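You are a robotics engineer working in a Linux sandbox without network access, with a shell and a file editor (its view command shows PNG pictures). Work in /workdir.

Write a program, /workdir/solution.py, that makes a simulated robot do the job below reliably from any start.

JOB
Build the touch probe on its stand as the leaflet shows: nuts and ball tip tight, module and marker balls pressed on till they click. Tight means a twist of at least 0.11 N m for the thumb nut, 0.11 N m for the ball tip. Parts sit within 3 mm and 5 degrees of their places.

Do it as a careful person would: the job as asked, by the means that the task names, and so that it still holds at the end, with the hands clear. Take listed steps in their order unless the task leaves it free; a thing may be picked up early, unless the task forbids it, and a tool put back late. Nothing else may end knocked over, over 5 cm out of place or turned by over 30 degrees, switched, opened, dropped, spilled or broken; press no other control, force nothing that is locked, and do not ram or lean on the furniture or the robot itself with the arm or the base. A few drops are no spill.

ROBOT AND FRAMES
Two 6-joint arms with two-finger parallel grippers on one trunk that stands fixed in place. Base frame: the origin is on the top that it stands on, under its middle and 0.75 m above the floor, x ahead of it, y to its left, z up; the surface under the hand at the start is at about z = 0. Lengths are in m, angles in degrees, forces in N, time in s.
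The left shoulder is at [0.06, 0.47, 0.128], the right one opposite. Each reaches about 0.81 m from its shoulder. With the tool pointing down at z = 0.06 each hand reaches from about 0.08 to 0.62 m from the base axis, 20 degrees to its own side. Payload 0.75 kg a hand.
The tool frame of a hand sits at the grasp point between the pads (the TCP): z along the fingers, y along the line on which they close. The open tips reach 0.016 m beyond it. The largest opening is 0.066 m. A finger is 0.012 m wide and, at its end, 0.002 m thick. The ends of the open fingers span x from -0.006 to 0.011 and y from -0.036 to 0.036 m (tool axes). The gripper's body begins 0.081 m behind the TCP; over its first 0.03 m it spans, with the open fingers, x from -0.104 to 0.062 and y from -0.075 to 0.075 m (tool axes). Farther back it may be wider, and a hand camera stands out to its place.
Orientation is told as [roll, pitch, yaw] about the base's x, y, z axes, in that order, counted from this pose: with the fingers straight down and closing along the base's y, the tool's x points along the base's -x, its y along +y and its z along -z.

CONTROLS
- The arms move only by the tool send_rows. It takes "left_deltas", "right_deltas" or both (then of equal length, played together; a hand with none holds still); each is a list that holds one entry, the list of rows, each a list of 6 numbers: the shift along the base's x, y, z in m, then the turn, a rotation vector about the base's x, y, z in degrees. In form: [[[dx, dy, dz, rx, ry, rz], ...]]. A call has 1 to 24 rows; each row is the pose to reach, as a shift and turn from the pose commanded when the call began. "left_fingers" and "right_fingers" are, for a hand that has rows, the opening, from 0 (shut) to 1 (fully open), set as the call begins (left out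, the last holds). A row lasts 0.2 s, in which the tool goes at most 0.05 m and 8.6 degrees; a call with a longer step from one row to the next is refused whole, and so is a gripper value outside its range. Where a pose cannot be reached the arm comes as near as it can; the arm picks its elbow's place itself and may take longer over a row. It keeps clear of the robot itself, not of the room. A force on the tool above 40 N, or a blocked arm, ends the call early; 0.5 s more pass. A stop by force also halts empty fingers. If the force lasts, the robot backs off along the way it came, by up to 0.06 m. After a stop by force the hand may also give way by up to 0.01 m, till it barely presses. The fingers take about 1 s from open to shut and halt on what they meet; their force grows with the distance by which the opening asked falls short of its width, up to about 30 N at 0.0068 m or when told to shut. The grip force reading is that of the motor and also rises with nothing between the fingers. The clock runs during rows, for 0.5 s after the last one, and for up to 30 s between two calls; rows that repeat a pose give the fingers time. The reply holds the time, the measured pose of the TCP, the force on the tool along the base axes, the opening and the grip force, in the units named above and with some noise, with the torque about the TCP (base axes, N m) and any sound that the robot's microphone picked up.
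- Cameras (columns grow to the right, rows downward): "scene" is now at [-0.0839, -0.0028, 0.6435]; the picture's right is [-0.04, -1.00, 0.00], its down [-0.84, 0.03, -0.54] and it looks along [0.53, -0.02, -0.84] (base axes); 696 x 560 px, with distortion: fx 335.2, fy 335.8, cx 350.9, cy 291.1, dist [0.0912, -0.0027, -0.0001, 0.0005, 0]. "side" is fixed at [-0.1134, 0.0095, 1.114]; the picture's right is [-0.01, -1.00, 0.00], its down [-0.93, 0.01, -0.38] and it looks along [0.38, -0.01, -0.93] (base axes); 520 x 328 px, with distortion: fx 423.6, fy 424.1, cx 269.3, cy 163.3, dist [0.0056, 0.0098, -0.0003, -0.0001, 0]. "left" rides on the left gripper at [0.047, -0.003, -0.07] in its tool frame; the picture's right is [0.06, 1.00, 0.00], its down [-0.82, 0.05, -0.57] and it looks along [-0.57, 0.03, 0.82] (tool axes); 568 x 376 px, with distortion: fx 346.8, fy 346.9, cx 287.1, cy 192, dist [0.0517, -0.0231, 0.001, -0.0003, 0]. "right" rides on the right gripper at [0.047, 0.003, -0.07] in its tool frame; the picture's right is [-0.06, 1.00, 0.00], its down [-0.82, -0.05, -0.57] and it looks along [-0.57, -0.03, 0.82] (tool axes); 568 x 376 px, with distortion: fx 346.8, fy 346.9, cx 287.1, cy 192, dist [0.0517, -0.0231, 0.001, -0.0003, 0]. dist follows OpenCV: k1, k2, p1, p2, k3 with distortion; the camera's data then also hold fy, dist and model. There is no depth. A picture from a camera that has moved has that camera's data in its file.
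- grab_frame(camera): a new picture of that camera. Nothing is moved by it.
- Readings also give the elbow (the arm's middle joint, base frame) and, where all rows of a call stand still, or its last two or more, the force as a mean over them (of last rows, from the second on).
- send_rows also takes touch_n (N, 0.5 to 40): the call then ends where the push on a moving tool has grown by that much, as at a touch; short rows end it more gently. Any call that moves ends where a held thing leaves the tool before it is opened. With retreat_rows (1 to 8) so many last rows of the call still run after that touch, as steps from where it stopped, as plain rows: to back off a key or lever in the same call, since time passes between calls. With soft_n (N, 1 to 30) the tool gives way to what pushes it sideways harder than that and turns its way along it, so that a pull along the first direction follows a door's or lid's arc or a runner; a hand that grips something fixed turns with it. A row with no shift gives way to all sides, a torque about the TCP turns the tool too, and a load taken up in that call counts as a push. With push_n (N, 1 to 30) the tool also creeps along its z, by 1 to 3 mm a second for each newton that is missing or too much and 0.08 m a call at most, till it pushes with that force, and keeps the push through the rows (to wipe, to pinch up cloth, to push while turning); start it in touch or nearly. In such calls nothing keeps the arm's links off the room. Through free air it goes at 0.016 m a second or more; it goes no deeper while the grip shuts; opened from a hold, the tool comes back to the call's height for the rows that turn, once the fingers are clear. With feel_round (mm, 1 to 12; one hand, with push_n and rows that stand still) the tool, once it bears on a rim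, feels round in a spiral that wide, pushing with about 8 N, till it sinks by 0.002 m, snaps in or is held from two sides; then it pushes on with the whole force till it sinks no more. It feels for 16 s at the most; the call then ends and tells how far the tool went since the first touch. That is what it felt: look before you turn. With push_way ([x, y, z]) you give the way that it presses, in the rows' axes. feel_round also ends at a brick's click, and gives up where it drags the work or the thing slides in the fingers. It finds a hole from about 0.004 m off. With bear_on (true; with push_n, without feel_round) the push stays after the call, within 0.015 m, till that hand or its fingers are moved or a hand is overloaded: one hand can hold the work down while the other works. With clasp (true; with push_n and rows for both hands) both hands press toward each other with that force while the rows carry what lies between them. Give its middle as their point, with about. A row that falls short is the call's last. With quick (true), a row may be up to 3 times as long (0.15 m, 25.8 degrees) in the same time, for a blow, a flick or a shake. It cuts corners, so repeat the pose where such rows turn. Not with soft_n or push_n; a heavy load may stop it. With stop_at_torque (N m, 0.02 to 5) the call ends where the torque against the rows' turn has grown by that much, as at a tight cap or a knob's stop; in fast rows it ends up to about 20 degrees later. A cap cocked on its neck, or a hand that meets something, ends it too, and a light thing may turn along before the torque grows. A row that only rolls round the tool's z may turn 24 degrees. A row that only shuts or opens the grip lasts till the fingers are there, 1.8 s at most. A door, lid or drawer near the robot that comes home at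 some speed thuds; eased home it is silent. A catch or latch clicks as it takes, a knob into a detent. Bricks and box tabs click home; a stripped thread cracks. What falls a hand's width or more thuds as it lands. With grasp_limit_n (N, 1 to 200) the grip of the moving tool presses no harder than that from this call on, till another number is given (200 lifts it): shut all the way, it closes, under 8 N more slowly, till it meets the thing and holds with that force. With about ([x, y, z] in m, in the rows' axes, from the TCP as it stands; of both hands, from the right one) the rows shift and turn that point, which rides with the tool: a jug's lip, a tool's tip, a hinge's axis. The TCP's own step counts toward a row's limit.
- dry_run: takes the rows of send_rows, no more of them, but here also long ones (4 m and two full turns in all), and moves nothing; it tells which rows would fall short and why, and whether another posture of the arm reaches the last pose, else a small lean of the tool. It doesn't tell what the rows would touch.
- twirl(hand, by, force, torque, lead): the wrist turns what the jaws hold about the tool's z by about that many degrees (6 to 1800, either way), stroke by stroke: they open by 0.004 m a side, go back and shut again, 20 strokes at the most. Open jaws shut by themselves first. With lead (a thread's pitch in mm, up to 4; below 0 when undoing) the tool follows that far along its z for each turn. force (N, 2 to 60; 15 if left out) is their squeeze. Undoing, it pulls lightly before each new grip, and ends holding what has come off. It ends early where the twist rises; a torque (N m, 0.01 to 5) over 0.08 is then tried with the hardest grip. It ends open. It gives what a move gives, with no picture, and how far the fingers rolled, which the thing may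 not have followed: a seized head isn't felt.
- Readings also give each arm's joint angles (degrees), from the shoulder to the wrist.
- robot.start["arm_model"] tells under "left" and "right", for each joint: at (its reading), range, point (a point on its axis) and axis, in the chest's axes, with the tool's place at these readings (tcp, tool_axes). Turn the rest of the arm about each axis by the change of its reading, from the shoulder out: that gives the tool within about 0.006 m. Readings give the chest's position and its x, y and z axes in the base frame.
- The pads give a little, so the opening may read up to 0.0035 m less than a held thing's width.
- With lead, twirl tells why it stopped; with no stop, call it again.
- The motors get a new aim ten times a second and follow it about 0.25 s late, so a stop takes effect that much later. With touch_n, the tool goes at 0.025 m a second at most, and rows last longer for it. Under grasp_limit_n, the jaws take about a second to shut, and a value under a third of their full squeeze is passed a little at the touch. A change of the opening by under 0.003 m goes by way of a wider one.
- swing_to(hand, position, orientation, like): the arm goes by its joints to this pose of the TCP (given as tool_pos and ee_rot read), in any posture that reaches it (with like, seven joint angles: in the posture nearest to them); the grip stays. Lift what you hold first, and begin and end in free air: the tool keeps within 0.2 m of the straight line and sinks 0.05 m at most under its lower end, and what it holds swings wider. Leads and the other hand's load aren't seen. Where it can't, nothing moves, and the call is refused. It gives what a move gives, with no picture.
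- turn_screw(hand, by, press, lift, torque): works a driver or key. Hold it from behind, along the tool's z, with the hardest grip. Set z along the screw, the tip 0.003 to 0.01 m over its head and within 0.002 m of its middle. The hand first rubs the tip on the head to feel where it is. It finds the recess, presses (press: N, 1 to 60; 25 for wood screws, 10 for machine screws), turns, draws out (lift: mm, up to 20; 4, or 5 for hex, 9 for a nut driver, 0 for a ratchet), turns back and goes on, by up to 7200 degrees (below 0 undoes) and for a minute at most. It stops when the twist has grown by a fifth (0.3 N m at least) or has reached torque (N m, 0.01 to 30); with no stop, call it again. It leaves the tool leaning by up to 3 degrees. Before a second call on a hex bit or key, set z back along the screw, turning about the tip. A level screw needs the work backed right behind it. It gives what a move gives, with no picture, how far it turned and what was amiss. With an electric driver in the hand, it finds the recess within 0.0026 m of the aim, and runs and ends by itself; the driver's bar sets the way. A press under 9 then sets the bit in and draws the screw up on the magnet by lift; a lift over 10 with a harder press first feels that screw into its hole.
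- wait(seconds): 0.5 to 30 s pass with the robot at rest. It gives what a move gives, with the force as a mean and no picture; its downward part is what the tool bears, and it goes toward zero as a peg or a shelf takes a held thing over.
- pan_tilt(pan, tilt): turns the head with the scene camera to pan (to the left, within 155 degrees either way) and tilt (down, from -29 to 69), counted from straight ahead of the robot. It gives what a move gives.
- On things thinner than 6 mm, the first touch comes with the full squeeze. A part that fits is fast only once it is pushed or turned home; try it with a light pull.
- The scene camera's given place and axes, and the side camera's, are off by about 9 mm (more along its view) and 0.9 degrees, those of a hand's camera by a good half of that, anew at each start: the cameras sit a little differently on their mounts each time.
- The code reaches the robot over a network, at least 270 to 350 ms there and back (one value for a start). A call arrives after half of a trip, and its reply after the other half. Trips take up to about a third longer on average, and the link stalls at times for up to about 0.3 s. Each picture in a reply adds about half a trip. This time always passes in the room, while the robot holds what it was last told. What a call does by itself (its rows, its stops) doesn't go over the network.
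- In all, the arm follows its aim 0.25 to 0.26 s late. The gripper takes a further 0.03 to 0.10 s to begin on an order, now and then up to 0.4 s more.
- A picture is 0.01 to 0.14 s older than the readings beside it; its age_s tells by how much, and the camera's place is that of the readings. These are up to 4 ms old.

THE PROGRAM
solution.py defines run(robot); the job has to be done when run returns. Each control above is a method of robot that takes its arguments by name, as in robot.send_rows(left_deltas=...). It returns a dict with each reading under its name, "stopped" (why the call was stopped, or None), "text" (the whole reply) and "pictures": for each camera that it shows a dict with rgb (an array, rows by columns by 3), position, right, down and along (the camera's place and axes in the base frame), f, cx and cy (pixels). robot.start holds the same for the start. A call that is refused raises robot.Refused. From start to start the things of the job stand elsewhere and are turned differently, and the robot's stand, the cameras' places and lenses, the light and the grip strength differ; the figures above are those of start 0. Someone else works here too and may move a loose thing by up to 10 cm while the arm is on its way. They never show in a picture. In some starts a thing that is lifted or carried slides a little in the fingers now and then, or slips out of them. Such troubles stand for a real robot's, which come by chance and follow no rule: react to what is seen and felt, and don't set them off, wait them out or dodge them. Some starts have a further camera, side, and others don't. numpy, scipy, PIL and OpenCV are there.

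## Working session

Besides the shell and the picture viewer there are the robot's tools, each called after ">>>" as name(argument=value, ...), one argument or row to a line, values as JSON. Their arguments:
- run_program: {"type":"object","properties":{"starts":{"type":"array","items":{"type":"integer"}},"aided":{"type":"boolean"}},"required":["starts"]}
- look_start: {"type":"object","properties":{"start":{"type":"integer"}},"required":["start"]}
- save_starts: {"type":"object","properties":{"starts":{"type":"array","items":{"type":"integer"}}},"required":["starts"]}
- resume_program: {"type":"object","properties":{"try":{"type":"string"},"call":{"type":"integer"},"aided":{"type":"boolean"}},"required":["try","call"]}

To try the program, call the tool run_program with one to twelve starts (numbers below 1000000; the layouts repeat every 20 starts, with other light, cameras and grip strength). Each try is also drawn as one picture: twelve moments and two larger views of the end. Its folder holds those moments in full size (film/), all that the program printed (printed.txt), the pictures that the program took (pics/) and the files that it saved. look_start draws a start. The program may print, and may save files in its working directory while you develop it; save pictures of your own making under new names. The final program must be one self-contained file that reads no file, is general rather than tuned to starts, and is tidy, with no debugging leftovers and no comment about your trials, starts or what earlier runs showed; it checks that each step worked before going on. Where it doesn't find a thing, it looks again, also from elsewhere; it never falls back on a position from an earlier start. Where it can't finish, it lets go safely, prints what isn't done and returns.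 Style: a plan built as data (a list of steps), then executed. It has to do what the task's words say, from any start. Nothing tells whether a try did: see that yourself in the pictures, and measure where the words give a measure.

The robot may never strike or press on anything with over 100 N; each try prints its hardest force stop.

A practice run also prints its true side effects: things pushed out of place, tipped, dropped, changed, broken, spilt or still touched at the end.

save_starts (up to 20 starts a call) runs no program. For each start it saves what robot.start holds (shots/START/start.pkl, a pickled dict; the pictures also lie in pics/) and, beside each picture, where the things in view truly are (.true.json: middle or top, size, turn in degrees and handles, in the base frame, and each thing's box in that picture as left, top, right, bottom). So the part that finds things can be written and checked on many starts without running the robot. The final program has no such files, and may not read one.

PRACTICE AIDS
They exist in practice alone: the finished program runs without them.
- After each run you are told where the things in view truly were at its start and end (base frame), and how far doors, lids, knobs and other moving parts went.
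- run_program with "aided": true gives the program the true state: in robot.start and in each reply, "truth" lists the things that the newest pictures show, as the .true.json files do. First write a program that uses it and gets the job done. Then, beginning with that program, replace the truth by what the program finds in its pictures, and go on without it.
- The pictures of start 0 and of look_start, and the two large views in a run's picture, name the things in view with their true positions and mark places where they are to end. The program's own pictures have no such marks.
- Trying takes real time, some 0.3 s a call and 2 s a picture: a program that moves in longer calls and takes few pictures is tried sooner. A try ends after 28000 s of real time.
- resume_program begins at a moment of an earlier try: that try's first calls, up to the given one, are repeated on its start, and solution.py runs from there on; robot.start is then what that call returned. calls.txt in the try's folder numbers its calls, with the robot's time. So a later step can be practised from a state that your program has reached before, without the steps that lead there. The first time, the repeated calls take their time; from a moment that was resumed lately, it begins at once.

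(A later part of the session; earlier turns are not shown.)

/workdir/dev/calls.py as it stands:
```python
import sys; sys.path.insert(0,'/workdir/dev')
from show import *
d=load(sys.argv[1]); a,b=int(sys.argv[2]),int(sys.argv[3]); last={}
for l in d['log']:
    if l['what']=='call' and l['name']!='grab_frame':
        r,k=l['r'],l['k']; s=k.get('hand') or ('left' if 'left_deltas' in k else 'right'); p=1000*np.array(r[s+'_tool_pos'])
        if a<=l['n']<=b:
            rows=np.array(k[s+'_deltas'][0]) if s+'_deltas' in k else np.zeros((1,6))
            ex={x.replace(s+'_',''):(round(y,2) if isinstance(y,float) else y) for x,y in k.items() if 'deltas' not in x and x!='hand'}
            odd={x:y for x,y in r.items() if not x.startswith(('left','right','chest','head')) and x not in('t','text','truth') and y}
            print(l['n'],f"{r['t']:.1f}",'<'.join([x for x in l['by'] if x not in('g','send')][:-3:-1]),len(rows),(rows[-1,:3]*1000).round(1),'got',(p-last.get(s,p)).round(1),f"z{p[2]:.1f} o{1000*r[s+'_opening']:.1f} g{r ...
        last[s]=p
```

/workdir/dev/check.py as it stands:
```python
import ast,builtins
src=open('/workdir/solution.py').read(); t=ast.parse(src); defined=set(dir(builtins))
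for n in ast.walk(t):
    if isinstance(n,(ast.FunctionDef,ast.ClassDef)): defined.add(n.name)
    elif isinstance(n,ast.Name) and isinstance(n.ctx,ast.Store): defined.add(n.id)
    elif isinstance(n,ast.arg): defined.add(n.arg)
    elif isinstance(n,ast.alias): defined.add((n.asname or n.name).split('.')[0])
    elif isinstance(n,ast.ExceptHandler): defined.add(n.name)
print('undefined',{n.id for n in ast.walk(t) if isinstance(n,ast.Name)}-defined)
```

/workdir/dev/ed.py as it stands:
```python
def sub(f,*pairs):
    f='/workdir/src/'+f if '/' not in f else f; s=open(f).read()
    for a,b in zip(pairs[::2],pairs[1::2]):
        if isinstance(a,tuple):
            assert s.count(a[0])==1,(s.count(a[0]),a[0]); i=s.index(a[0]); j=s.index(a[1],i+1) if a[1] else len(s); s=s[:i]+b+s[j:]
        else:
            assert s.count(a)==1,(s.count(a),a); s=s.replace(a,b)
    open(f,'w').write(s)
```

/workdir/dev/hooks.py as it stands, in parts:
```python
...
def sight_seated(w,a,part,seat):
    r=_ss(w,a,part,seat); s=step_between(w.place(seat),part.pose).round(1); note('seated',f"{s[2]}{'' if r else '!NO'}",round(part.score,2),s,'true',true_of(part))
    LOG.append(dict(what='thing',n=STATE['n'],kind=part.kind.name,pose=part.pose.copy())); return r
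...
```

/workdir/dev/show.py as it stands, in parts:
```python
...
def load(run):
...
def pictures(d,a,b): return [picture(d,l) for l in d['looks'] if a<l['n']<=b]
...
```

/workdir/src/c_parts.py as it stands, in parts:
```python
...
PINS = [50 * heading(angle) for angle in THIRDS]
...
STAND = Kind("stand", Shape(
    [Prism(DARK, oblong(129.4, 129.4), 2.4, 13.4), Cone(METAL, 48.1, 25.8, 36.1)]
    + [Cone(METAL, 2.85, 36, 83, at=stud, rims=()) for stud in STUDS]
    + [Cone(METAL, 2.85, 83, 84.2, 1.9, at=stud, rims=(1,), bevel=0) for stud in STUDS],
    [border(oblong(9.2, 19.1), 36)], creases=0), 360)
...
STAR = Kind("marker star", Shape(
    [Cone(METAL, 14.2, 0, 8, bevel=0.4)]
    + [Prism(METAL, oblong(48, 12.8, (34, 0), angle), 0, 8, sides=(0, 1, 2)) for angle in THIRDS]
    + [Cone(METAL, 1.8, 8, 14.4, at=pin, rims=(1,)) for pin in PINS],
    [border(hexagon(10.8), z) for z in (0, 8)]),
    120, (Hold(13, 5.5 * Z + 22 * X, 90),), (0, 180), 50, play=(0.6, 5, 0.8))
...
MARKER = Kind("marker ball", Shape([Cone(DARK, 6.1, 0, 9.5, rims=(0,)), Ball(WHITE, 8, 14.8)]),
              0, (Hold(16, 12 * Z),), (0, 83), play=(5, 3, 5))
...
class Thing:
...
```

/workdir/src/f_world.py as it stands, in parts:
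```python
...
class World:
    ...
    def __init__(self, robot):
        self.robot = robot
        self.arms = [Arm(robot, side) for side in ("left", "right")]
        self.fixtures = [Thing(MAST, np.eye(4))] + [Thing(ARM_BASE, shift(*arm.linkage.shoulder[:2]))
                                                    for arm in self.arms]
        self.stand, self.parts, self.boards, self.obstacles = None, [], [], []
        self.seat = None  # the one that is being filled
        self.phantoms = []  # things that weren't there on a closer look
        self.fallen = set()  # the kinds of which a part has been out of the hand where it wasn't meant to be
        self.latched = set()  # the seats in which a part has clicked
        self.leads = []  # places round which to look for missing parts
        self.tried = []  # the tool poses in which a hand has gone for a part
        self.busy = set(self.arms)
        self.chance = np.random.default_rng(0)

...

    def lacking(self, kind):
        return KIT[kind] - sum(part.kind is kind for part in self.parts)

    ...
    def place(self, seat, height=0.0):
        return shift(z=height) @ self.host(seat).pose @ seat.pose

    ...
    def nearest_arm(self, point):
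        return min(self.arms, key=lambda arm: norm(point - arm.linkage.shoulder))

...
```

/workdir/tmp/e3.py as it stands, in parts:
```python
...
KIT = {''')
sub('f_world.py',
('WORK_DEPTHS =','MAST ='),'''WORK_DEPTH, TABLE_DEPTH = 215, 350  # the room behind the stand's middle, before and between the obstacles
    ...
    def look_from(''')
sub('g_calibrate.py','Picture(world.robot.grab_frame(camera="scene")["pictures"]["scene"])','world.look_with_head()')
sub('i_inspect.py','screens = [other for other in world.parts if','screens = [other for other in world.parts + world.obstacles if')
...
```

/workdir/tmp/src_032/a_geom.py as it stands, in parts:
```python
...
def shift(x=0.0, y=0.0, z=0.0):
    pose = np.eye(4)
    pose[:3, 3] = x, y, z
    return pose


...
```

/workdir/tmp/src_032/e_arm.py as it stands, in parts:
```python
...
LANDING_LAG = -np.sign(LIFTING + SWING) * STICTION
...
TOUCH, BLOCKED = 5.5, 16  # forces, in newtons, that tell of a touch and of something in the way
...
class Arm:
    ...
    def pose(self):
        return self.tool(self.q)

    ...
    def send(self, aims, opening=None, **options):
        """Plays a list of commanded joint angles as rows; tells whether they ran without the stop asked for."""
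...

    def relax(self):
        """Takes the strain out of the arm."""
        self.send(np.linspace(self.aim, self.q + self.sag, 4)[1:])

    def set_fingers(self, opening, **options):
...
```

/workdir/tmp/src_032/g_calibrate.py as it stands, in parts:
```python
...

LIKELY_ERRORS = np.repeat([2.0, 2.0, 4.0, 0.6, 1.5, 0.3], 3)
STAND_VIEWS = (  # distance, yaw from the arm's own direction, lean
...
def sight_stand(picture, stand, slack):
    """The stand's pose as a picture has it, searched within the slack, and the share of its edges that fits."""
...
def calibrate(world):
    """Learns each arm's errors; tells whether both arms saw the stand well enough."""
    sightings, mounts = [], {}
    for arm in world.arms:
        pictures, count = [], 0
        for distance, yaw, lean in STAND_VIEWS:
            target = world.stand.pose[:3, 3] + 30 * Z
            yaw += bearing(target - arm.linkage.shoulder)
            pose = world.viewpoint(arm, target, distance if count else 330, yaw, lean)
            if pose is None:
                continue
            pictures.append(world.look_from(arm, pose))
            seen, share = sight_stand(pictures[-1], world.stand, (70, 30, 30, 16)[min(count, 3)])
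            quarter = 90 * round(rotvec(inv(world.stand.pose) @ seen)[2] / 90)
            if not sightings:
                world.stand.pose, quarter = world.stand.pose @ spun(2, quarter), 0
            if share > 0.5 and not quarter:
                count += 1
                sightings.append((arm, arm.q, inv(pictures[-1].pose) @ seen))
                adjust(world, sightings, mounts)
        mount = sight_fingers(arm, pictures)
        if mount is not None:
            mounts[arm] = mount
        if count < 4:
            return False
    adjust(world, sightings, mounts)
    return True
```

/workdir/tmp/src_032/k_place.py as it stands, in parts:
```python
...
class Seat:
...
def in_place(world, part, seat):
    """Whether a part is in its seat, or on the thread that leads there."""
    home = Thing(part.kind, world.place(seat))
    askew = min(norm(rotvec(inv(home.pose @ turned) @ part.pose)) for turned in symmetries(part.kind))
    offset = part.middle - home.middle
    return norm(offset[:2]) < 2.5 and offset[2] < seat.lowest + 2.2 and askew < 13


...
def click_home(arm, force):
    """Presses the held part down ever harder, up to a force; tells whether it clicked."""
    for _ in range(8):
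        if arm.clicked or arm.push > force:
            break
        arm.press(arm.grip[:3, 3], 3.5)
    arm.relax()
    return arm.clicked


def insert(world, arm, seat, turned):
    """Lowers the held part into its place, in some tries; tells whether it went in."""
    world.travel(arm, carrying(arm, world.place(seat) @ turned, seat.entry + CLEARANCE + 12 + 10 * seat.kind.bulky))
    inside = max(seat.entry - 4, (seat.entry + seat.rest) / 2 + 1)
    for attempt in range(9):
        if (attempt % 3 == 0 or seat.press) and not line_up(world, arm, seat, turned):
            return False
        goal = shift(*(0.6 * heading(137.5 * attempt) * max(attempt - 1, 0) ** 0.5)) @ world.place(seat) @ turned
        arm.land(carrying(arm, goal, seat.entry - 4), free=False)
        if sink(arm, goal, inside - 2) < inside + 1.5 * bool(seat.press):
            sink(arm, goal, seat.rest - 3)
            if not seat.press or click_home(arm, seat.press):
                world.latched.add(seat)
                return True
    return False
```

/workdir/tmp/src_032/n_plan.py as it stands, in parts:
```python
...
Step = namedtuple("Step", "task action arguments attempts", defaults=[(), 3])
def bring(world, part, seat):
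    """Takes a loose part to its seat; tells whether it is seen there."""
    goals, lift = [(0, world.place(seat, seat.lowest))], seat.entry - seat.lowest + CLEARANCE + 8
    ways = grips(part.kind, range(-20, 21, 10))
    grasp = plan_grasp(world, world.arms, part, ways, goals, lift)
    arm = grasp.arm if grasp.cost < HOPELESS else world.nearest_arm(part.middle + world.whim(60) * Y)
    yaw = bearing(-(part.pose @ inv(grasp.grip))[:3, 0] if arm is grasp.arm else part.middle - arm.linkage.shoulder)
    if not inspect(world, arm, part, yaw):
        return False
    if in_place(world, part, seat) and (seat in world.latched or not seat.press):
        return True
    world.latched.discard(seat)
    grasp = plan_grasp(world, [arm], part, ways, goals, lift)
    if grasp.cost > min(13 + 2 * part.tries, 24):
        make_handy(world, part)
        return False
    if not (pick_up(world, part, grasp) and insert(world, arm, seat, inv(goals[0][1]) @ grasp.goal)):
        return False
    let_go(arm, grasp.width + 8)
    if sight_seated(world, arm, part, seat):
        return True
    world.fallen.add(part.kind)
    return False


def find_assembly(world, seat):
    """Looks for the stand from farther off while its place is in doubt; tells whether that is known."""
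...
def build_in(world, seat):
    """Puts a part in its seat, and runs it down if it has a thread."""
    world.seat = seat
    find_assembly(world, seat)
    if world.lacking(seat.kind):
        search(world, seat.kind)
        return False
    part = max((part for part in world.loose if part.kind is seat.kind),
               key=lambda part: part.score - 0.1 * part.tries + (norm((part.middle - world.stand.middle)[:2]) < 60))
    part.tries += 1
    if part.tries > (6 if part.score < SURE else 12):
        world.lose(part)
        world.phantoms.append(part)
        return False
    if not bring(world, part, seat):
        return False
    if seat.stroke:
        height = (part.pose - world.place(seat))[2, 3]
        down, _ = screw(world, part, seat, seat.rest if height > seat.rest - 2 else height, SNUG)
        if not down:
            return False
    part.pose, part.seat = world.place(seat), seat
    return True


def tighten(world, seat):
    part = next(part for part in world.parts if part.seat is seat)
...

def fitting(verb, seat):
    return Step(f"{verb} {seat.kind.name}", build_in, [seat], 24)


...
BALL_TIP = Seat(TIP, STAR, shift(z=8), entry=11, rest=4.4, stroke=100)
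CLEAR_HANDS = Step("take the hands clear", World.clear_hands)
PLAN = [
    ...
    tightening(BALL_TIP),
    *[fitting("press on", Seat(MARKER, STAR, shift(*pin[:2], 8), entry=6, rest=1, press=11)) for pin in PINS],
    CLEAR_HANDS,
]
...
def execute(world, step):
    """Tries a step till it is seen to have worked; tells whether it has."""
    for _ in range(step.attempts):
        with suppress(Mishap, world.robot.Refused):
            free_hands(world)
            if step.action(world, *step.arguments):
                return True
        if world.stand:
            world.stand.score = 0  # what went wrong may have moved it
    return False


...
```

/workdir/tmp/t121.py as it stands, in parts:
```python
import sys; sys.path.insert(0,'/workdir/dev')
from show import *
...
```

```bash
cd /workdir && cat > tmp/e1.py <<'E'
import sys; sys.path.insert(0,'/workdir/dev')
from ed import sub
sub('g_calibrate.py',
"LIKELY_ERRORS = np.repeat([2.0, 2.0, 4.0, 0.6, 1.5, 0.3], 3)","LIKELY_ERRORS = np.repeat([1.5, 2.8, 5.0, 0.6, 1.5, 0.3], 3)",
"""            quarter = 90 * round(""","""            if share < 0.8:
                seen, share = sight_stand(pictures[-1], Thing(STAND, seen), 60)
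            quarter = 90 * round(""",
"if share > 0.5 and not quarter:","if share > 0.62 and not quarter:")
sub('e_arm.py',
'''    def relax(self):
        """Takes the strain out of the arm."""
        self.send(np.linspace(self.aim, self.q + self.sag, 4)[1:])
''','''    def relax(self, lag=0.0):
        """Takes the strain out of the arm, but for some lag of the joints."""
        self.send(np.linspace(self.aim, self.q + self.sag + lag, 4)[1:])
''')
sub('k_place.py',"""    arm.relax()
    return arm.clicked""","""    if arm.push > TOUCH:
        arm.relax(LANDING_LAG)
    return arm.clicked""")
sub('n_plan.py',"with suppress(Mishap, world.robot.Refused):","with suppress(Mishap, world.robot.Refused, ValueError, cv2.error):")
E
python tmp/e1.py && python dev/check.py; grep -h "click_home" -B1 runs/032_*/notes.txt | head -0; for s in 140 142 147; do python - <<E
import pickle
d=pickle.load(open('/workdir/runs/032_start$s/data.pkl','rb'))
L=[l for l in d['log'] if l['what']=='call']
for i,l in enumerate(L):
    if 'relax' in l['by'] and 'click_home' in l['by']:
        side='left' if 'left_deltas' in l['k'] else 'right'
        print($s,l['n'],[(m['by'][-2][:5],round(1000*m['r'][side+'_tool_pos'][2],1),m['r'][side+'_ft_force'][2],m['r'].get('heard')) for m in L[i-2:i+2] if side+'_tool_pos' in m['r']])
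E
done
```

```text
undefined set()
140 130 [('press', 61.9, 13.7, None), ('press', 58.6, 16.3, 'snap'), ('relax', 58.7, -5.6, None), ('set_f', 58.7, 0.5, None)]
140 936 [('lower', 160.3, 4.4, None), ('lower', 159.4, 10.1, 'snap'), ('relax', 159.5, 0.2, None), ('set_f', 159.5, -0.1, None)]
140 960 [('lower', 162.2, 2.0, None), ('lower', 159.7, 6.3, 'snap'), ('relax', 159.8, -3.5, None), ('set_f', 159.9, -0.3, None)]
140 987 [('lower', 162.4, 3.0, None), ('lower', 161.2, 4.7, 'snap'), ('relax', 161.3, 1.0, None), ('set_f', 161.2, -1.9, None)]
142 132 [('press', 66.6, 16.8, None), ('press', 62.9, 14.0, 'snap'), ('relax', 63.3, -4.9, None), ('set_f', 61.5, 0.7, None)]
142 970 [('land', 176.8, 2.3, None), ('land', 165.8, 4.0, 'snap'), ('relax', 165.3, -2.9, 'pop'), ('land', 197.8, 1.6, None)]
142 977 [('lower', 170.2, 10.0, None), ('press', 165.2, 2.1, 'snap'), ('relax', 165.3, -1.2, None), ('set_f', 165.3, -0.1, None)]
142 1003 [('lower', 165.5, 3.6, None), ('lower', 164.5, 10.6, 'snap'), ('relax', 164.6, 0.1, None), ('set_f', 164.6, 0.3, None)]
142 1064 [('land', 167.9, 2.4, None), ('lower', 164.1, 3.7, 'snap'), ('relax', 163.5, -0.6, None), ('set_f', 163.6, 0.6, None)]
147 132 [('press', 63.5, 16.3, None), ('press', 59.7, 14.8, 'snap'), ('relax', 59.8, -1.1, None), ('set_f', 59.9, 0.2, None)]
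147 964 [('lower', 165.1, 0.8, None), ('lower', 163.6, 9.3, 'snap'), ('relax', 163.8, -6.5, None), ('set_f', 165.9, -2.4, 'pop')]
147 987 [('land', 165.2, 2.0, None), ('lower', 162.0, 5.9, 'snap'), ('relax', 162.0, -1.9, None), ('set_f', 162.1, -0.9, None)]
147 1009 [('land', 167.3, 1.8, None), ('lower', 164.3, 0.8, 'snap'), ('relax', 164.3, -3.3, None), ('set_f', 164.4, -1.0, None)]
```

```bash
cd /workdir && python dev/calls.py 032_start147 958 972; python dev/sum.py 032_start147 -k marker; python dev/sum.py 032_start147 -k ball; grep -h "pop" runs/0{27,29,31,32}*/calls.txt | head; python - <<'E'
import pickle,glob
for f in sorted(glob.glob('/workdir/runs/0[23]*/data.pkl')):
    if f.split('/')[-2][:3] not in ('024','026','027','029','031','032'): continue
    d=pickle.load(open(f,'rb'))
    L=[l for l in d['log'] if l['what']=='call']
    print(f.split('/')[-2],[(l['n'],l['by'][-2][:7],l['r']['heard']) for l in L if l['r'].get('heard') and l['r']['heard']!='snap'], sum(l['r'].get('heard')=='snap' for l in L))
E
```

```text
959 2168.2 land<land 10 [ 0.5  1.2 -9.6] got [  0.4   1.  -12.4] z174.5 o14.4 g25 F [2.5, 3.1, 1.9]  
960 2171.0 land<land 10 [ 0.2  0.3 -9.3] got [-0.2  0.4 -4.9] z169.6 o14.4 g25 F [0.5, -0.1, 1.7]  
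961 2172.3 lower<sink 2 [ 0.   0.  -2.2] got [ 0.4 -0.1 -2.4] z167.2 o14.4 g25 F [0.4, 0.6, 1.7]  
962 2173.6 lower<sink 2 [ 0.   0.  -2.2] got [ 0.  -0.1 -2.1] z165.1 o14.4 g25 F [-1.2, -0.6, 0.8]  
963 2174.9 lower<sink 2 [ 0.   0.  -2.2] got [ 0.3  0.1 -1.5] z163.6 o14.4 g25 F [1.1, 0.5, 9.3]  {'heard': 'snap'}
964 2176.3 relax<click_home 3 [-0.9  0.4 12.3] got [-0.1 -0.2  0.2] z163.8 o14.4 g25 F [0.6, 0.2, -6.5]  
965 2177.8 set_fingers<let_go 2 [0. 0. 0.] got [-0.1 -0.1  2.1] z165.9 o24.6 g0 F [-3.2, -4.3, -2.4] {'fingers': 0.36} {'heard': 'pop'}
966 2179.9 move<back_off 6 [-2.  -3.5 35.9] got [-2.5 -3.5 41.9] z207.8 o24.6 g0 F [-4.4, -7.0, -3.1]  
967 2181.6 move<fly 4 [-22.5 -43.3  15.7] got [-21.2 -40.1   6.9] z214.7 o66.1 g0 F [4.2, 7.3, 2.4] {'fingers': 1.0} 
969 2189.8 move<fly 23 [-106.2   45.  -140.8] got [-106.2   41.1 -126.4] z88.3 o66.1 g0 F [0.5, 0.4, 2.1] {'fingers': 1.0} 
971 2195.5 move<fly 21 [-38.7 -43.4  -4.2] got [-40.1 -42.8  -3. ] z85.3 o66.1 g0 F [0.7, 0.5, 1.5] {'fingers': 1.0} 
147:944 ball R10/c5.4 0.9 -0.6 click in [1.4/0.73]
147:968 ball j0/0.35 R0/c4.2 -0.0 click in [0.1/0.8]
147:991 ball R0/c3.6 0.0 click in [0.1/0.84]
024_start40 [] 1
024_start43 [] 1
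024_start46 [] 1
024_start49 [(988, 'move', 'thud')] 1
024_start54 [] 1
024_start58 [] 1
026_start61 [] 1
026_start64 [] 1
026_start65 [] 1
026_start67 [] 1
026_start68 [] 0
026_start70 [] 1
026_start73 [] 1
026_start75 [] 0
026_start76 [] 0
026_start79 [] 1
027_start80 [] 2
027_start81 [(603, 'move', 'pop')] 2
027_start85 [(753, 'move', 'pop')] 1
027_start88 [(336, 'land', 'pop'), (374, 'relax', 'pop'), (455, 'land', 'pop'), (604, 'land', 'pop'), (750, 'land', 'pop'), (891, 'land', 'pop')] 8
027_start92 [] 2
027_start99 [(330, 'move', 'pop')] 1
029_start101 [(964, 'land', 'thud'), (1153, 'set_fin', 'pop')] 4
029_start103 [] 4
029_start105 [] 1
029_start108 [] 3
029_start113 [] 1
029_start115 [] 3
031_start124 [(203, 'set_fin', 'thud'), (339, 'set_fin', 'thud')] 1
031_start127 [(636, 'set_fin', 'thud'), (781, 'set_fin', 'thud'), (919, 'set_fin', 'thud'), (1079, 'set_fin', 'thud'), (1305, 'set_fin', 'thud')] 2
031_start130 [(125, 'set_fin', 'thud')] 1
031_start134 [] 1
031_start136 [(771, 'set_fin', 'thud'), (916, 'set_fin', 'thud'), (1005, 'set_fin', 'thud')] 1
031_start137 [(453, 'set_fin', 'thud'), (508, 'set_fin', 'thud'), (870, 'set_fin', 'thud'), (1134, 'set_fin', 'thud'), (1205, 'press', 'thud')] 1
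032_start140 [] 4
032_start142 [(970, 'relax', 'pop')] 5
032_start147 [(965, 'set_fin', 'pop')] 4
032_start151 [] 4
032_start156 [] 4
032_start159 [] 4
```

```bash
cd /workdir && cat > tmp/e2.py <<'E'
import sys; sys.path.insert(0,'/workdir/dev')
from ed import sub
sub('k_place.py',"""                world.latched.add(seat)
""","")
sub('f_world.py',"""        self.latched = set()  # the seats in which a part has clicked
""","",
"""    def lacking(self, kind):""","""    def latched(self, seat):
        \"\"\"Whether the catch of the seat being filled, if it has one, is heard to hold.\"\"\"
        return not seat.press or any(arm.clicked for arm in self.arms)

    def lacking(self, kind):""")
sub('n_plan.py',"""    if in_place(world, part, seat) and (seat in world.latched or not seat.press):
        return True
    world.latched.discard(seat)
""","""    if in_place(world, part, seat) and world.latched(seat):
        return True
""",
"""    if sight_seated(world, arm, part, seat):
        return True
""","""    if sight_seated(world, arm, part, seat):
        return world.latched(seat)
""",
"""    part.pose, part.seat = world.place(seat), seat
    return True
""","""    part.pose, part.seat = world.place(seat), seat
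    for arm in world.arms:
        arm.clicked = False
    return True
""")
E
python tmp/e2.py && python dev/check.py; grep -n "latched\|clicked" src/*.py dev/hooks.py dev/m_*.py; head -c 1500 runs/032_start147/calls.txt; grep -c . runs/032_start147/calls.txt; sed -n 963,968p runs/032_start147/calls.txt; ls runs/032_start147
```

```text
undefined set()
src/e_arm.py:89:        self.clicked = False  # whether a catch was heard to take, and not to come loose since
src/e_arm.py:147:        self.clicked = "pop" not in sound and (self.clicked or "snap" in sound or "click" in sound)
src/f_world.py:41:    def latched(self, seat):
src/f_world.py:43:        return not seat.press or any(arm.clicked for arm in self.arms)
src/j_grasp.py:111:        if above < height or arm.push > TOUCH or arm.clicked:
src/j_grasp.py:135:            arm.load, arm.grip, arm.clicked = part, inv(arm.pose) @ part.pose, False
src/k_place.py:187:    """Presses the held part down ever harder, up to a force; tells whether it clicked."""
src/k_place.py:189:        if arm.clicked or arm.push > force:
src/k_place.py:194:    return arm.clicked
src/n_plan.py:17:    if in_place(world, part, seat) and world.latched(seat):
src/n_plan.py:27:        return world.latched(seat)
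src/n_plan.py:66:        arm.clicked = False
1 1.0 s swing_to
2 3.0 s send_rows
3 4.1 s swing_to
4 6.2 s send_rows
5 6.5 s grab_frame
6 10.9 s send_rows
7 11.3 s grab_frame
8 14.5 s send_rows
9 14.8 s grab_frame
10 18.9 s send_rows
11 19.2 s grab_frame
12 25.1 s send_rows
13 25.4 s grab_frame
14 32.2 s send_rows
15 32.6 s grab_frame
16 36.7 s send_rows
17 37.1 s grab_frame
18 42.6 s send_rows
19 43.0 s grab_frame
20 49.3 s send_rows
21 49.7 s grab_frame
22 55.7 s send_rows
23 58.8 s send_rows
24 59.2 s grab_frame
25 62.6 s send_rows
26 62.9 s grab_frame
27 67.6 s send_rows
28 68.0 s grab_frame
29 73.2 s send_rows
30 73.6 s grab_frame
31 80.2 s send_rows
32 80.5 s grab_frame
33 85.8 s send_rows
34 86.2 s grab_frame
35 91.9 s send_rows
36 92.3 s grab_frame
37 99.5 s send_rows
38 99.8 s grab_frame
39 105.5 s send_rows
40 105.9 s grab_frame
41 108.8 s send_rows
42 109.1 s grab_frame
43 111.4 s send_rows
44 111.8 s grab_frame
45 114.1 s send_rows
46 114.4 s grab_frame
47 118.1 s send_rows
48 118.5 s grab_frame
49 121.0 s send_rows
50 121.3 s grab_frame
51 123.6 s send_rows
52 124.0 s grab_frame
53 126.2 s send_rows
54 126.5 s grab_frame
55 129.3 s send_rows
56 129.6 s grab_frame
57 133.3 s send_rows
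58 133.6 s grab_frame
59 136.1 s send_rows
60 136.4 s grab_frame
61 139.3 s send_rows
62 139.7 s grab_frame
63 142.4 s send_rows
64 142.7 s grab_frame
65 145.2 s send_rows
66 145.5 s grab_frame
67 149.0 s send_rows
68 149.4 s grab_frame
69 152.0 s send_rows
70 152.4 s grab_frame
71 155.3 s send_rows
72 155.6 s grab_frame
73 159.31014
963 2174.9 s send_rows
964 2176.3 s send_rows
965 2177.8 s send_rows
966 2179.9 s send_rows
967 2181.6 s send_rows
968 2181.9 s grab_frame
calls.txt
data.pkl
film
film.png
notes.txt
pics
printed.txt
solution.py
```

```bash
cd /workdir && python dev/sum.py 027 029 031 032 -k ball | grep -o "^[0-9]*:[0-9]*\|[a-z]*click in \[[^]]*\]" | tr '\n' ' '; echo; python dev/sum.py 029 031 032 -k module | grep -o "[a-z]*click in \[[^]]*\]" | tr '\n' ' '
```

```text
80:281 click in [0.3/0.77] 80:308 81:460 click in [0.4/0.74] 81:482 85:623 88:286 click in [0.5/0.77] 88:347 click in [1.4/0.78] 88:1038 92:319 click in [-0.3/0.73] 92:343 99:301 101:1058 click in [0.1/0.7] 101:1082 click in [0.5/0.78] 101:1106 click in [1.4/0.68] 103:1051 click in [-0.5/0.75] 103:1104 click in [0.6/0.78] 103:1128 click in [0.8/0.84] 108:1068 click in [0.3/0.71] 108:1114 click in [0.2/0.7] 108:1138 115:1018 click in [-0.1/0.77] 115:1128 click in [0.5/0.75] 115:1289 127:1065 127:1290 click in [1.4!NO/0.15] 137:909 137:1119 140:916 click in [0.1/0.82] 140:940 click in [0.1/0.87] 140:964 click in [0.2/0.77] 142:952 click in [0.2/0.77] 142:981 click in [0.2/0.81] 142:1007 click in [0.6/0.86] 147:944 click in [1.4/0.73] 147:968 click in [0.1/0.8] 147:991 click in [0.1/0.84] 151:982 click in [0.6/0.7] 151:1004 click in [0.1/0.84] 151:1026 click in [0.0/0.79] 156:1126 click in [0.2/0.77] 156:1174 click in [0.2/0.71] 156:1198 click in [0.2/0.73] 159:895 click in [0.7/0.78] 159:918 click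 in [0.1/0.86] 159:941 click in [0.1/0.85] 
click in [-0.4/0.9] click in [-0.5/0.83] click in [-0.1/0.88] click in [-0.1/0.85] click in [0.1/0.84] click in [-0.0/0.82] click in [0.1/0.83] click in [0.1/0.84] click in [-0.2/0.81] click in [0.2/0.79] click in [-0.3/0.87] click in [-0.1/0.82] click in [0.0/0.84] click in [-0.2/0.86] click in [-0.2/0.86] click in [-0.2/0.9] click in [0.1/0.8] click in [0.1/0.84] 
```

```bash
cd /workdir && cat > tmp/e3.py <<'E'
import sys; sys.path.insert(0,'/workdir/dev')
from ed import sub
sub('n_plan.py',"""def fitting(verb, seat):""",'''def confirm(world, seat):
    """Looks once more at a part that was pressed on, and presses it on anew if it has come up."""
    for part in [part for part in world.parts if part.seat is seat]:
        seen = find_assembly(world, seat) and sight_seated(world, world.nearest_arm(world.stand.middle), part, seat)
        if seen and part.pose[2, 3] < world.place(seat, seat.rest + 0.1)[2, 3]:
            part.pose = world.place(seat)
            return True
        part.seat = None
    return build_in(world, seat)


def fitting(verb, seat):''',
"""CLEAR_HANDS = Step""","""MARKERS = [Seat(MARKER, STAR, shift(*pin[:2], 8), entry=6, rest=1, press=11) for pin in PINS]
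CLEAR_HANDS = Step""",
"""    *[fitting("press on", Seat(MARKER, STAR, shift(*pin[:2], 8), entry=6, rest=1, press=11)) for pin in PINS],
""","""    *[fitting("press on", marker) for marker in MARKERS],
    *[Step("check marker ball", confirm, [marker], 24) for marker in MARKERS[:-1]],
""")
E
python tmp/e3.py && python dev/check.py && python build.py dev/m_none.py && cat dev/m_none.py
```

```text
undefined set()
2246 lines
```

>>> run_program(
  starts=[161,162,165,173,175,177],
  aided=true,
)

```text
start 161: the program ran to its end; ended at 2457 s after 1095 calls; force stops 0; side effects: none; picture: runs/033_start161/film.png
truly, at the start (base frame, m): sensor ring middle [0.452, 0.464, 0.012], turned 99.0 degrees; load cell middle [0.207, -0.245, 0.007], turned 116.0 degrees; load cell middle [0.514, -0.171, 0.007], turned 102.0 degrees; load cell middle [0.434, -0.408, 0.015], turned 78.0 degrees; tool plate middle [0.332, 0.167, 0.054], turned -150.0 degrees; spring bush middle [0.289, 0.055, 0.005], turned -85.0 degrees; spring bush middle [0.421, -0.192, 0.005], turned -159.0 degrees; spring bush middle [0.212, -0.434, 0.005], turned -84.0 degrees; probe stem middle [0.197, -0.524, 0.01], turned 121.0 degrees; marker star middle [0.236, 0.336, 0.015], turned 161.0 degrees; amplifier module middle [0.335, 0.054, 0.012], turned -28.0 degrees; thumb nut middle [0.398, -0.503, 0.016], turned 144.0 degrees; thumb nut middle [0.234, -0.072, 0.008], turned 23.0 degrees; thumb nut middle [0.34, -0.556, 0.008], turned -149.0 degrees; ball tip middle [0.589, -0.337, 0.024], turned 88.0 degrees; marker ball middle [0.261, -0.416, 0.02], turned -149.0 degrees
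truly, at the end (base frame, m): sensor ring middle [0.33, -0.051, 0.042], turned 30.0 degrees; load cell middle [0.346, -0.08, 0.05], turned 131.0 degrees; load cell middle [0.296, -0.051, 0.05], turned 169.0 degrees; tool plate middle [0.33, -0.05, 0.103], turned -90.0 degrees; spring bush middle [0.312, -0.081, 0.069], turned 4.0 degrees; spring bush middle [0.366, -0.05, 0.069], turned -23.0 degrees; spring bush middle [0.312, -0.019, 0.069], turned -163.0 degrees; probe stem middle [0.33, -0.05, 0.103], turned 135.0 degrees; marker star middle [0.318, -0.05, 0.138], turned -90.0 degrees; amplifier module middle [0.33, -0.05, 0.042], turned -89.0 degrees; thumb nut middle [0.312, -0.081, 0.081], turned -108.0 degrees; thumb nut middle [0.312, -0.019, 0.082], turned -147.0 degrees; thumb nut middle [0.366, -0.05, 0.081], turned -107.0 degrees; ball tip middle [0.33, -0.05, 0.162], turned 55.0 degrees; marker ball middle [0.355, -0.094, 0.15], turned -58.0 degrees; marker ball middle [0.355, -0.007, 0.15], turned 135.0 degrees
real 2920 calls 2326

start 162: the program ran to its end; ended at 2417 s after 1046 calls; force stops 0; side effects: none; picture: runs/033_start162/film.png
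truly, at the start (base frame, m): sensor ring middle [0.368, 0.239, 0.014], turned 7.0 degrees; load cell middle [0.397, -0.49, 0.015], turned 102.0 degrees; load cell middle [0.535, -0.008, 0.007], turned -61.0 degrees; load cell middle [0.488, -0.323, 0.015], turned -8.0 degrees; tool plate middle [0.466, 0.091, 0.046], turned 78.0 degrees; spring bush middle [0.43, -0.234, 0.008], turned -3.0 degrees; spring bush middle [0.468, -0.029, 0.005], turned -154.0 degrees; spring bush middle [0.523, -0.256, 0.005], turned -17.0 degrees; probe stem middle [0.228, -0.289, 0.028], turned 175.0 degrees; marker star middle [0.199, 0.257, 0.011], turned -43.0 degrees; amplifier module middle [0.324, 0.333, 0.02], turned -63.0 degrees; thumb nut middle [0.256, -0.334, 0.016], turned -26.0 degrees; thumb nut middle [0.318, -0.21, 0.008], turned -162.0 degrees; thumb nut middle [0.346, -0.306, 0.016], turned -60.0 degrees; ball tip middle [0.386, -0.399, 0.032], turned 12.0 degrees; marker ball middle [0.294, -0.41, 0.02], turned -179.0 degrees
truly, at the end (base frame, m): sensor ring middle [0.331, -0.05, 0.042], turned 30.0 degrees; load cell middle [0.297, -0.05, 0.05], turned -94.0 degrees; load cell middle [0.347, -0.08, 0.05], turned 29.0 degrees; load cell middle [0.347, -0.02, 0.05], turned -68.0 degrees; tool plate middle [0.33, -0.049, 0.103], turned 30.0 degrees; spring bush middle [0.312, -0.081, 0.069], turned 14.0 degrees; spring bush middle [0.366, -0.05, 0.069], turned 161.0 degrees; spring bush middle [0.312, -0.018, 0.069], turned -63.0 degrees; probe stem middle [0.33, -0.049, 0.103], turned 159.0 degrees; marker star middle [0.336, -0.039, 0.138], turned 150.0 degrees; amplifier module middle [0.33, -0.05, 0.042], turned -89.0 degrees; thumb nut middle [0.312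, -0.019, 0.081], turned 22.0 degrees; thumb nut middle [0.366, -0.05, 0.081], turned -162.0 degrees; thumb nut middle [0.312, -0.081, 0.081], turned 49.0 degrees; ball tip middle [0.33, -0.049, 0.162], turned -125.0 degrees; marker ball middle [0.355, -0.093, 0.15], turned -135.0 degrees
real 2925 calls 2347

start 165: the program ran to its end; ended at 2641 s after 1128 calls; force stops 0; side effects: none; picture: runs/033_start165/film.png
truly, at the start (base frame, m): sensor ring middle [0.317, 0.445, 0.014], turned 158.0 degrees; load cell middle [0.175, -0.041, 0.007], turned -60.0 degrees; load cell middle [0.396, -0.092, 0.007], turned -158.0 degrees; load cell middle [0.188, -0.427, 0.007], turned -71.0 degrees; tool plate middle [0.398, 0.218, 0.052], turned -113.0 degrees; spring bush middle [0.172, -0.18, 0.005], turned -109.0 degrees; spring bush middle [0.181, -0.23, 0.005], turned 164.0 degrees; spring bush middle [0.177, -0.316, 0.005], turned 169.0 degrees; probe stem middle [0.354, -0.069, 0.028], turned -23.0 degrees; marker star middle [0.203, 0.224, 0.015], turned -33.0 degrees; amplifier module middle [0.236, 0.346, 0.02], turned 80.0 degrees; thumb nut middle [0.498, -0.263, 0.008], turned 111.0 degrees; thumb nut middle [0.297, -0.217, 0.016], turned -175.0 degrees; thumb nut middle [0.395, -0.256, 0.016], turned 103.0 degrees; ball tip middle [0.42, -0.107, 0.01], turned -180.0 degrees; marker ball middle [0.213, -0.374, 0.02], turned -94.0 degrees
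truly, at the end (base frame, m): sensor ring middle [0.281, 0.052, 0.042], turned 31.0 degrees; load cell middle [0.247, 0.051, 0.05], turned -90.0 degrees; load cell middle [0.297, 0.082, 0.05], turned -23.0 degrees; load cell middle [0.298, 0.023, 0.05], turned -142.0 degrees; tool plate middle [0.281, 0.052, 0.103], turned -89.0 degrees; spring bush middle [0.317, 0.053, 0.069], turned 176.0 degrees; spring bush middle [0.263, 0.02, 0.069], turned -118.0 degrees; spring bush middle [0.262, 0.083, 0.069], turned 114.0 degrees; probe stem middle [0.281, 0.052, 0.103], turned -10.0 degrees; marker star middle [0.27, 0.052, 0.138], turned -89.0 degrees; amplifier module middle [0.281, 0.052, 0.042], turned 92.0 degrees; thumb nut middle [0.263, 0.02, 0.081], turned -105.0 degrees; thumb nut middle [0.262, 0.082, 0.081], turned -145.0 degrees; thumb nut middle [0.317, 0.052, 0.081], turned -1.0 degrees; ball tip middle [0.281, 0.052, 0.162], turned -135.0 degrees; marker ball middle [0.306, 0.095, 0.15], turned 86.0 degrees
real 3194 calls 2441

start 173: the program ran to its end; ended at 2652 s after 1125 calls; force stops 0; side effects: none; picture: runs/033_start173/film.png
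truly, at the start (base frame, m): sensor ring middle [0.345, 0.466, 0.014], turned -92.0 degrees; load cell middle [0.395, -0.331, 0.015], turned -2.0 degrees; load cell middle [0.514, -0.24, 0.007], turned 15.0 degrees; load cell middle [0.335, -0.089, 0.007], turned -176.0 degrees; tool plate middle [0.302, 0.189, 0.046], turned 72.0 degrees; spring bush middle [0.208, -0.463, 0.005], turned 82.0 degrees; spring bush middle [0.433, -0.191, 0.013], turned 175.0 degrees; spring bush middle [0.343, -0.332, 0.013], turned -107.0 degrees; probe stem middle [0.403, -0.378, 0.036], turned 58.0 degrees; marker star middle [0.154, 0.322, 0.011], turned 174.0 degrees; amplifier module middle [0.216, 0.488, 0.02], turned 9.0 degrees; thumb nut middle [0.492, -0.311, 0.008], turned -171.0 degrees; thumb nut middle [0.444, 0.101, 0.008], turned -105.0 degrees; thumb nut middle [0.374, -0.133, 0.01], turned 2.0 degrees; ball tip middle [0.484, -0.159, 0.024], turned 96.0 degrees; marker ball middle [0.155, -0.17, 0.012], turned -50.0 degrees
truly, at the end (base frame, m): sensor ring middle [0.28, 0.05, 0.042], turned 150.0 degrees; load cell middle [0.298, 0.08, 0.05], turned -153.0 degrees; load cell middle [0.246, 0.05, 0.05], turned -180.0 degrees; tool plate middle [0.28, 0.05, 0.103], turned 30.0 degrees; spring bush middle [0.316, 0.05, 0.069], turned 35.0 degrees; spring bush middle [0.262, 0.019, 0.069], turned -127.0 degrees; spring bush middle [0.262, 0.081, 0.069], turned 118.0 degrees; probe stem middle [0.28, 0.05, 0.103], turned 177.0 degrees; marker star middle [0.286, 0.04, 0.138], turned 30.0 degrees; amplifier module middle [0.28, 0.05, 0.042], turned -90.0 degrees; thumb nut middle [0.316, 0.05, 0.081], turned -5.0 degrees; thumb nut middle [0.262, 0.019,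 0.081], turned -21.0 degrees; thumb nut middle [0.262, 0.081, 0.081], turned -122.0 degrees; ball tip middle [0.28, 0.05, 0.162], turned 9.0 degrees; marker ball middle [0.23, 0.05, 0.15], turned 10.0 degrees; marker ball middle [0.305, 0.094, 0.15], turned 10.0 degrees
real 3091 calls 2549

start 175: the program ran to its end; ended at 3154 s after 1348 calls; force stops 0; side effects: none; picture: runs/033_start175/film.png
truly, at the start (base frame, m): sensor ring middle [0.324, 0.416, 0.014], turned 1.0 degrees; load cell middle [0.326, -0.231, 0.01], turned -2.0 degrees; load cell middle [0.456, -0.103, 0.007], turned 45.0 degrees; load cell middle [0.273, -0.334, 0.015], turned 34.0 degrees; tool plate middle [0.48, -0.008, 0.046], turned -157.0 degrees; spring bush middle [0.39, -0.526, 0.008], turned -4.0 degrees; spring bush middle [0.524, -0.31, 0.005], turned -141.0 degrees; spring bush middle [0.396, -0.235, 0.005], turned -68.0 degrees; probe stem middle [0.25, -0.447, 0.036], turned -165.0 degrees; marker star middle [0.362, 0.226, 0.015], turned 26.0 degrees; amplifier module middle [0.209, 0.34, 0.01], turned 114.0 degrees; thumb nut middle [0.568, -0.345, 0.008], turned -178.0 degrees; thumb nut middle [0.295, -0.172, 0.008], turned 139.0 degrees; thumb nut middle [0.204, -0.32, 0.008], turned 147.0 degrees; ball tip middle [0.451, -0.496, 0.032], turned -108.0 degrees; marker ball middle [0.443, -0.321, 0.02], turned 112.0 degrees
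truly, at the end (base frame, m): sensor ring middle [0.331, -0.05, 0.042], turned 150.0 degrees; load cell middle [0.348, -0.079, 0.05], turned -85.0 degrees; load cell middle [0.347, -0.02, 0.05], turned -58.0 degrees; load cell middle [0.297, -0.05, 0.05], turned 95.0 degrees; tool plate middle [0.33, -0.05, 0.103], turned 150.0 degrees; spring bush middle [0.312, -0.081, 0.069], turned -152.0 degrees; spring bush middle [0.366, -0.05, 0.069], turned 20.0 degrees; spring bush middle [0.312, -0.019, 0.069], turned 158.0 degrees; probe stem middle [0.331, -0.049, 0.103], turned 15.0 degrees; marker star middle [0.319, -0.05, 0.138], turned -90.0 degrees; amplifier module middle [0.33, -0.051, 0.042], turned 90.0 degrees; thumb nut middle [0.312, -0.019, 0.081], turned 62.0 degrees; thumb nut middle [0.366, -0.05, 0.081], turned 125.0 degrees; thumb nut middle [0.312, -0.081, 0.081], turned -113.0 degrees; ball tip middle [0.216, -0.201, 0.01], turned 154.0 degrees; marker ball middle [0.441, -0.321, 0.02], turned 112.0 degrees
BUDGET at screw on ball tip
halt
real 3608 calls 2636

start 177: the program ran to its end; ended at 2342 s after 1020 calls; force stops 0; side effects: none; picture: runs/033_start177/film.png
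truly, at the start (base frame, m): sensor ring middle [0.365, 0.46, 0.011], turned 178.0 degrees; load cell middle [0.342, -0.508, 0.015], turned 103.0 degrees; load cell middle [0.508, 0.001, 0.007], turned 87.0 degrees; load cell middle [0.384, -0.322, 0.015], turned -77.0 degrees; tool plate middle [0.252, 0.292, 0.054], turned 166.0 degrees; spring bush middle [0.32, -0.336, 0.013], turned -23.0 degrees; spring bush middle [0.377, -0.423, 0.013], turned 103.0 degrees; spring bush middle [0.487, -0.427, 0.013], turned 115.0 degrees; probe stem middle [0.247, -0.262, 0.036], turned 169.0 degrees; marker star middle [0.348, 0.08, 0.007], turned -179.0 degrees; amplifier module middle [0.236, 0.411, 0.02], turned -167.0 degrees; thumb nut middle [0.277, -0.495, 0.016], turned 131.0 degrees; thumb nut middle [0.22, -0.442, 0.008], turned -88.0 degrees; thumb nut middle [0.411, -0.525, 0.009], turned 88.0 degrees; ball tip middle [0.449, -0.292, 0.032], turned 112.0 degrees; marker ball middle [0.525, -0.077, 0.012], turned 143.0 degrees
truly, at the end (base frame, m): sensor ring middle [0.33, -0.05, 0.042], turned 150.0 degrees; load cell middle [0.347, -0.078, 0.05], turned 163.0 degrees; load cell middle [0.347, -0.019, 0.05], turned 163.0 degrees; load cell middle [0.296, -0.05, 0.05], turned 28.0 degrees; tool plate middle [0.331, -0.05, 0.103], turned -90.0 degrees; spring bush middle [0.312, -0.019, 0.069], turned -102.0 degrees; spring bush middle [0.312, -0.081, 0.069], turned 177.0 degrees; probe stem middle [0.33, -0.05, 0.103], turned 153.0 degrees; marker star middle [0.337, -0.04, 0.138], turned 150.0 degrees; amplifier module middle [0.33, -0.05, 0.042], turned -89.0 degrees; thumb nut middle [0.312, -0.081, 0.081], turned -83.0 degrees; thumb nut middle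 [0.312, -0.019, 0.081], turned -108.0 degrees; thumb nut middle [0.366, -0.05, 0.081], turned 27.0 degrees; ball tip middle [0.331, -0.05, 0.162], turned 11.0 degrees; marker ball middle [0.281, -0.05, 0.151], turned 83.0 degrees; marker ball middle [0.356, -0.007, 0.15], turned 71.0 degrees
real 2860 calls 2374
```

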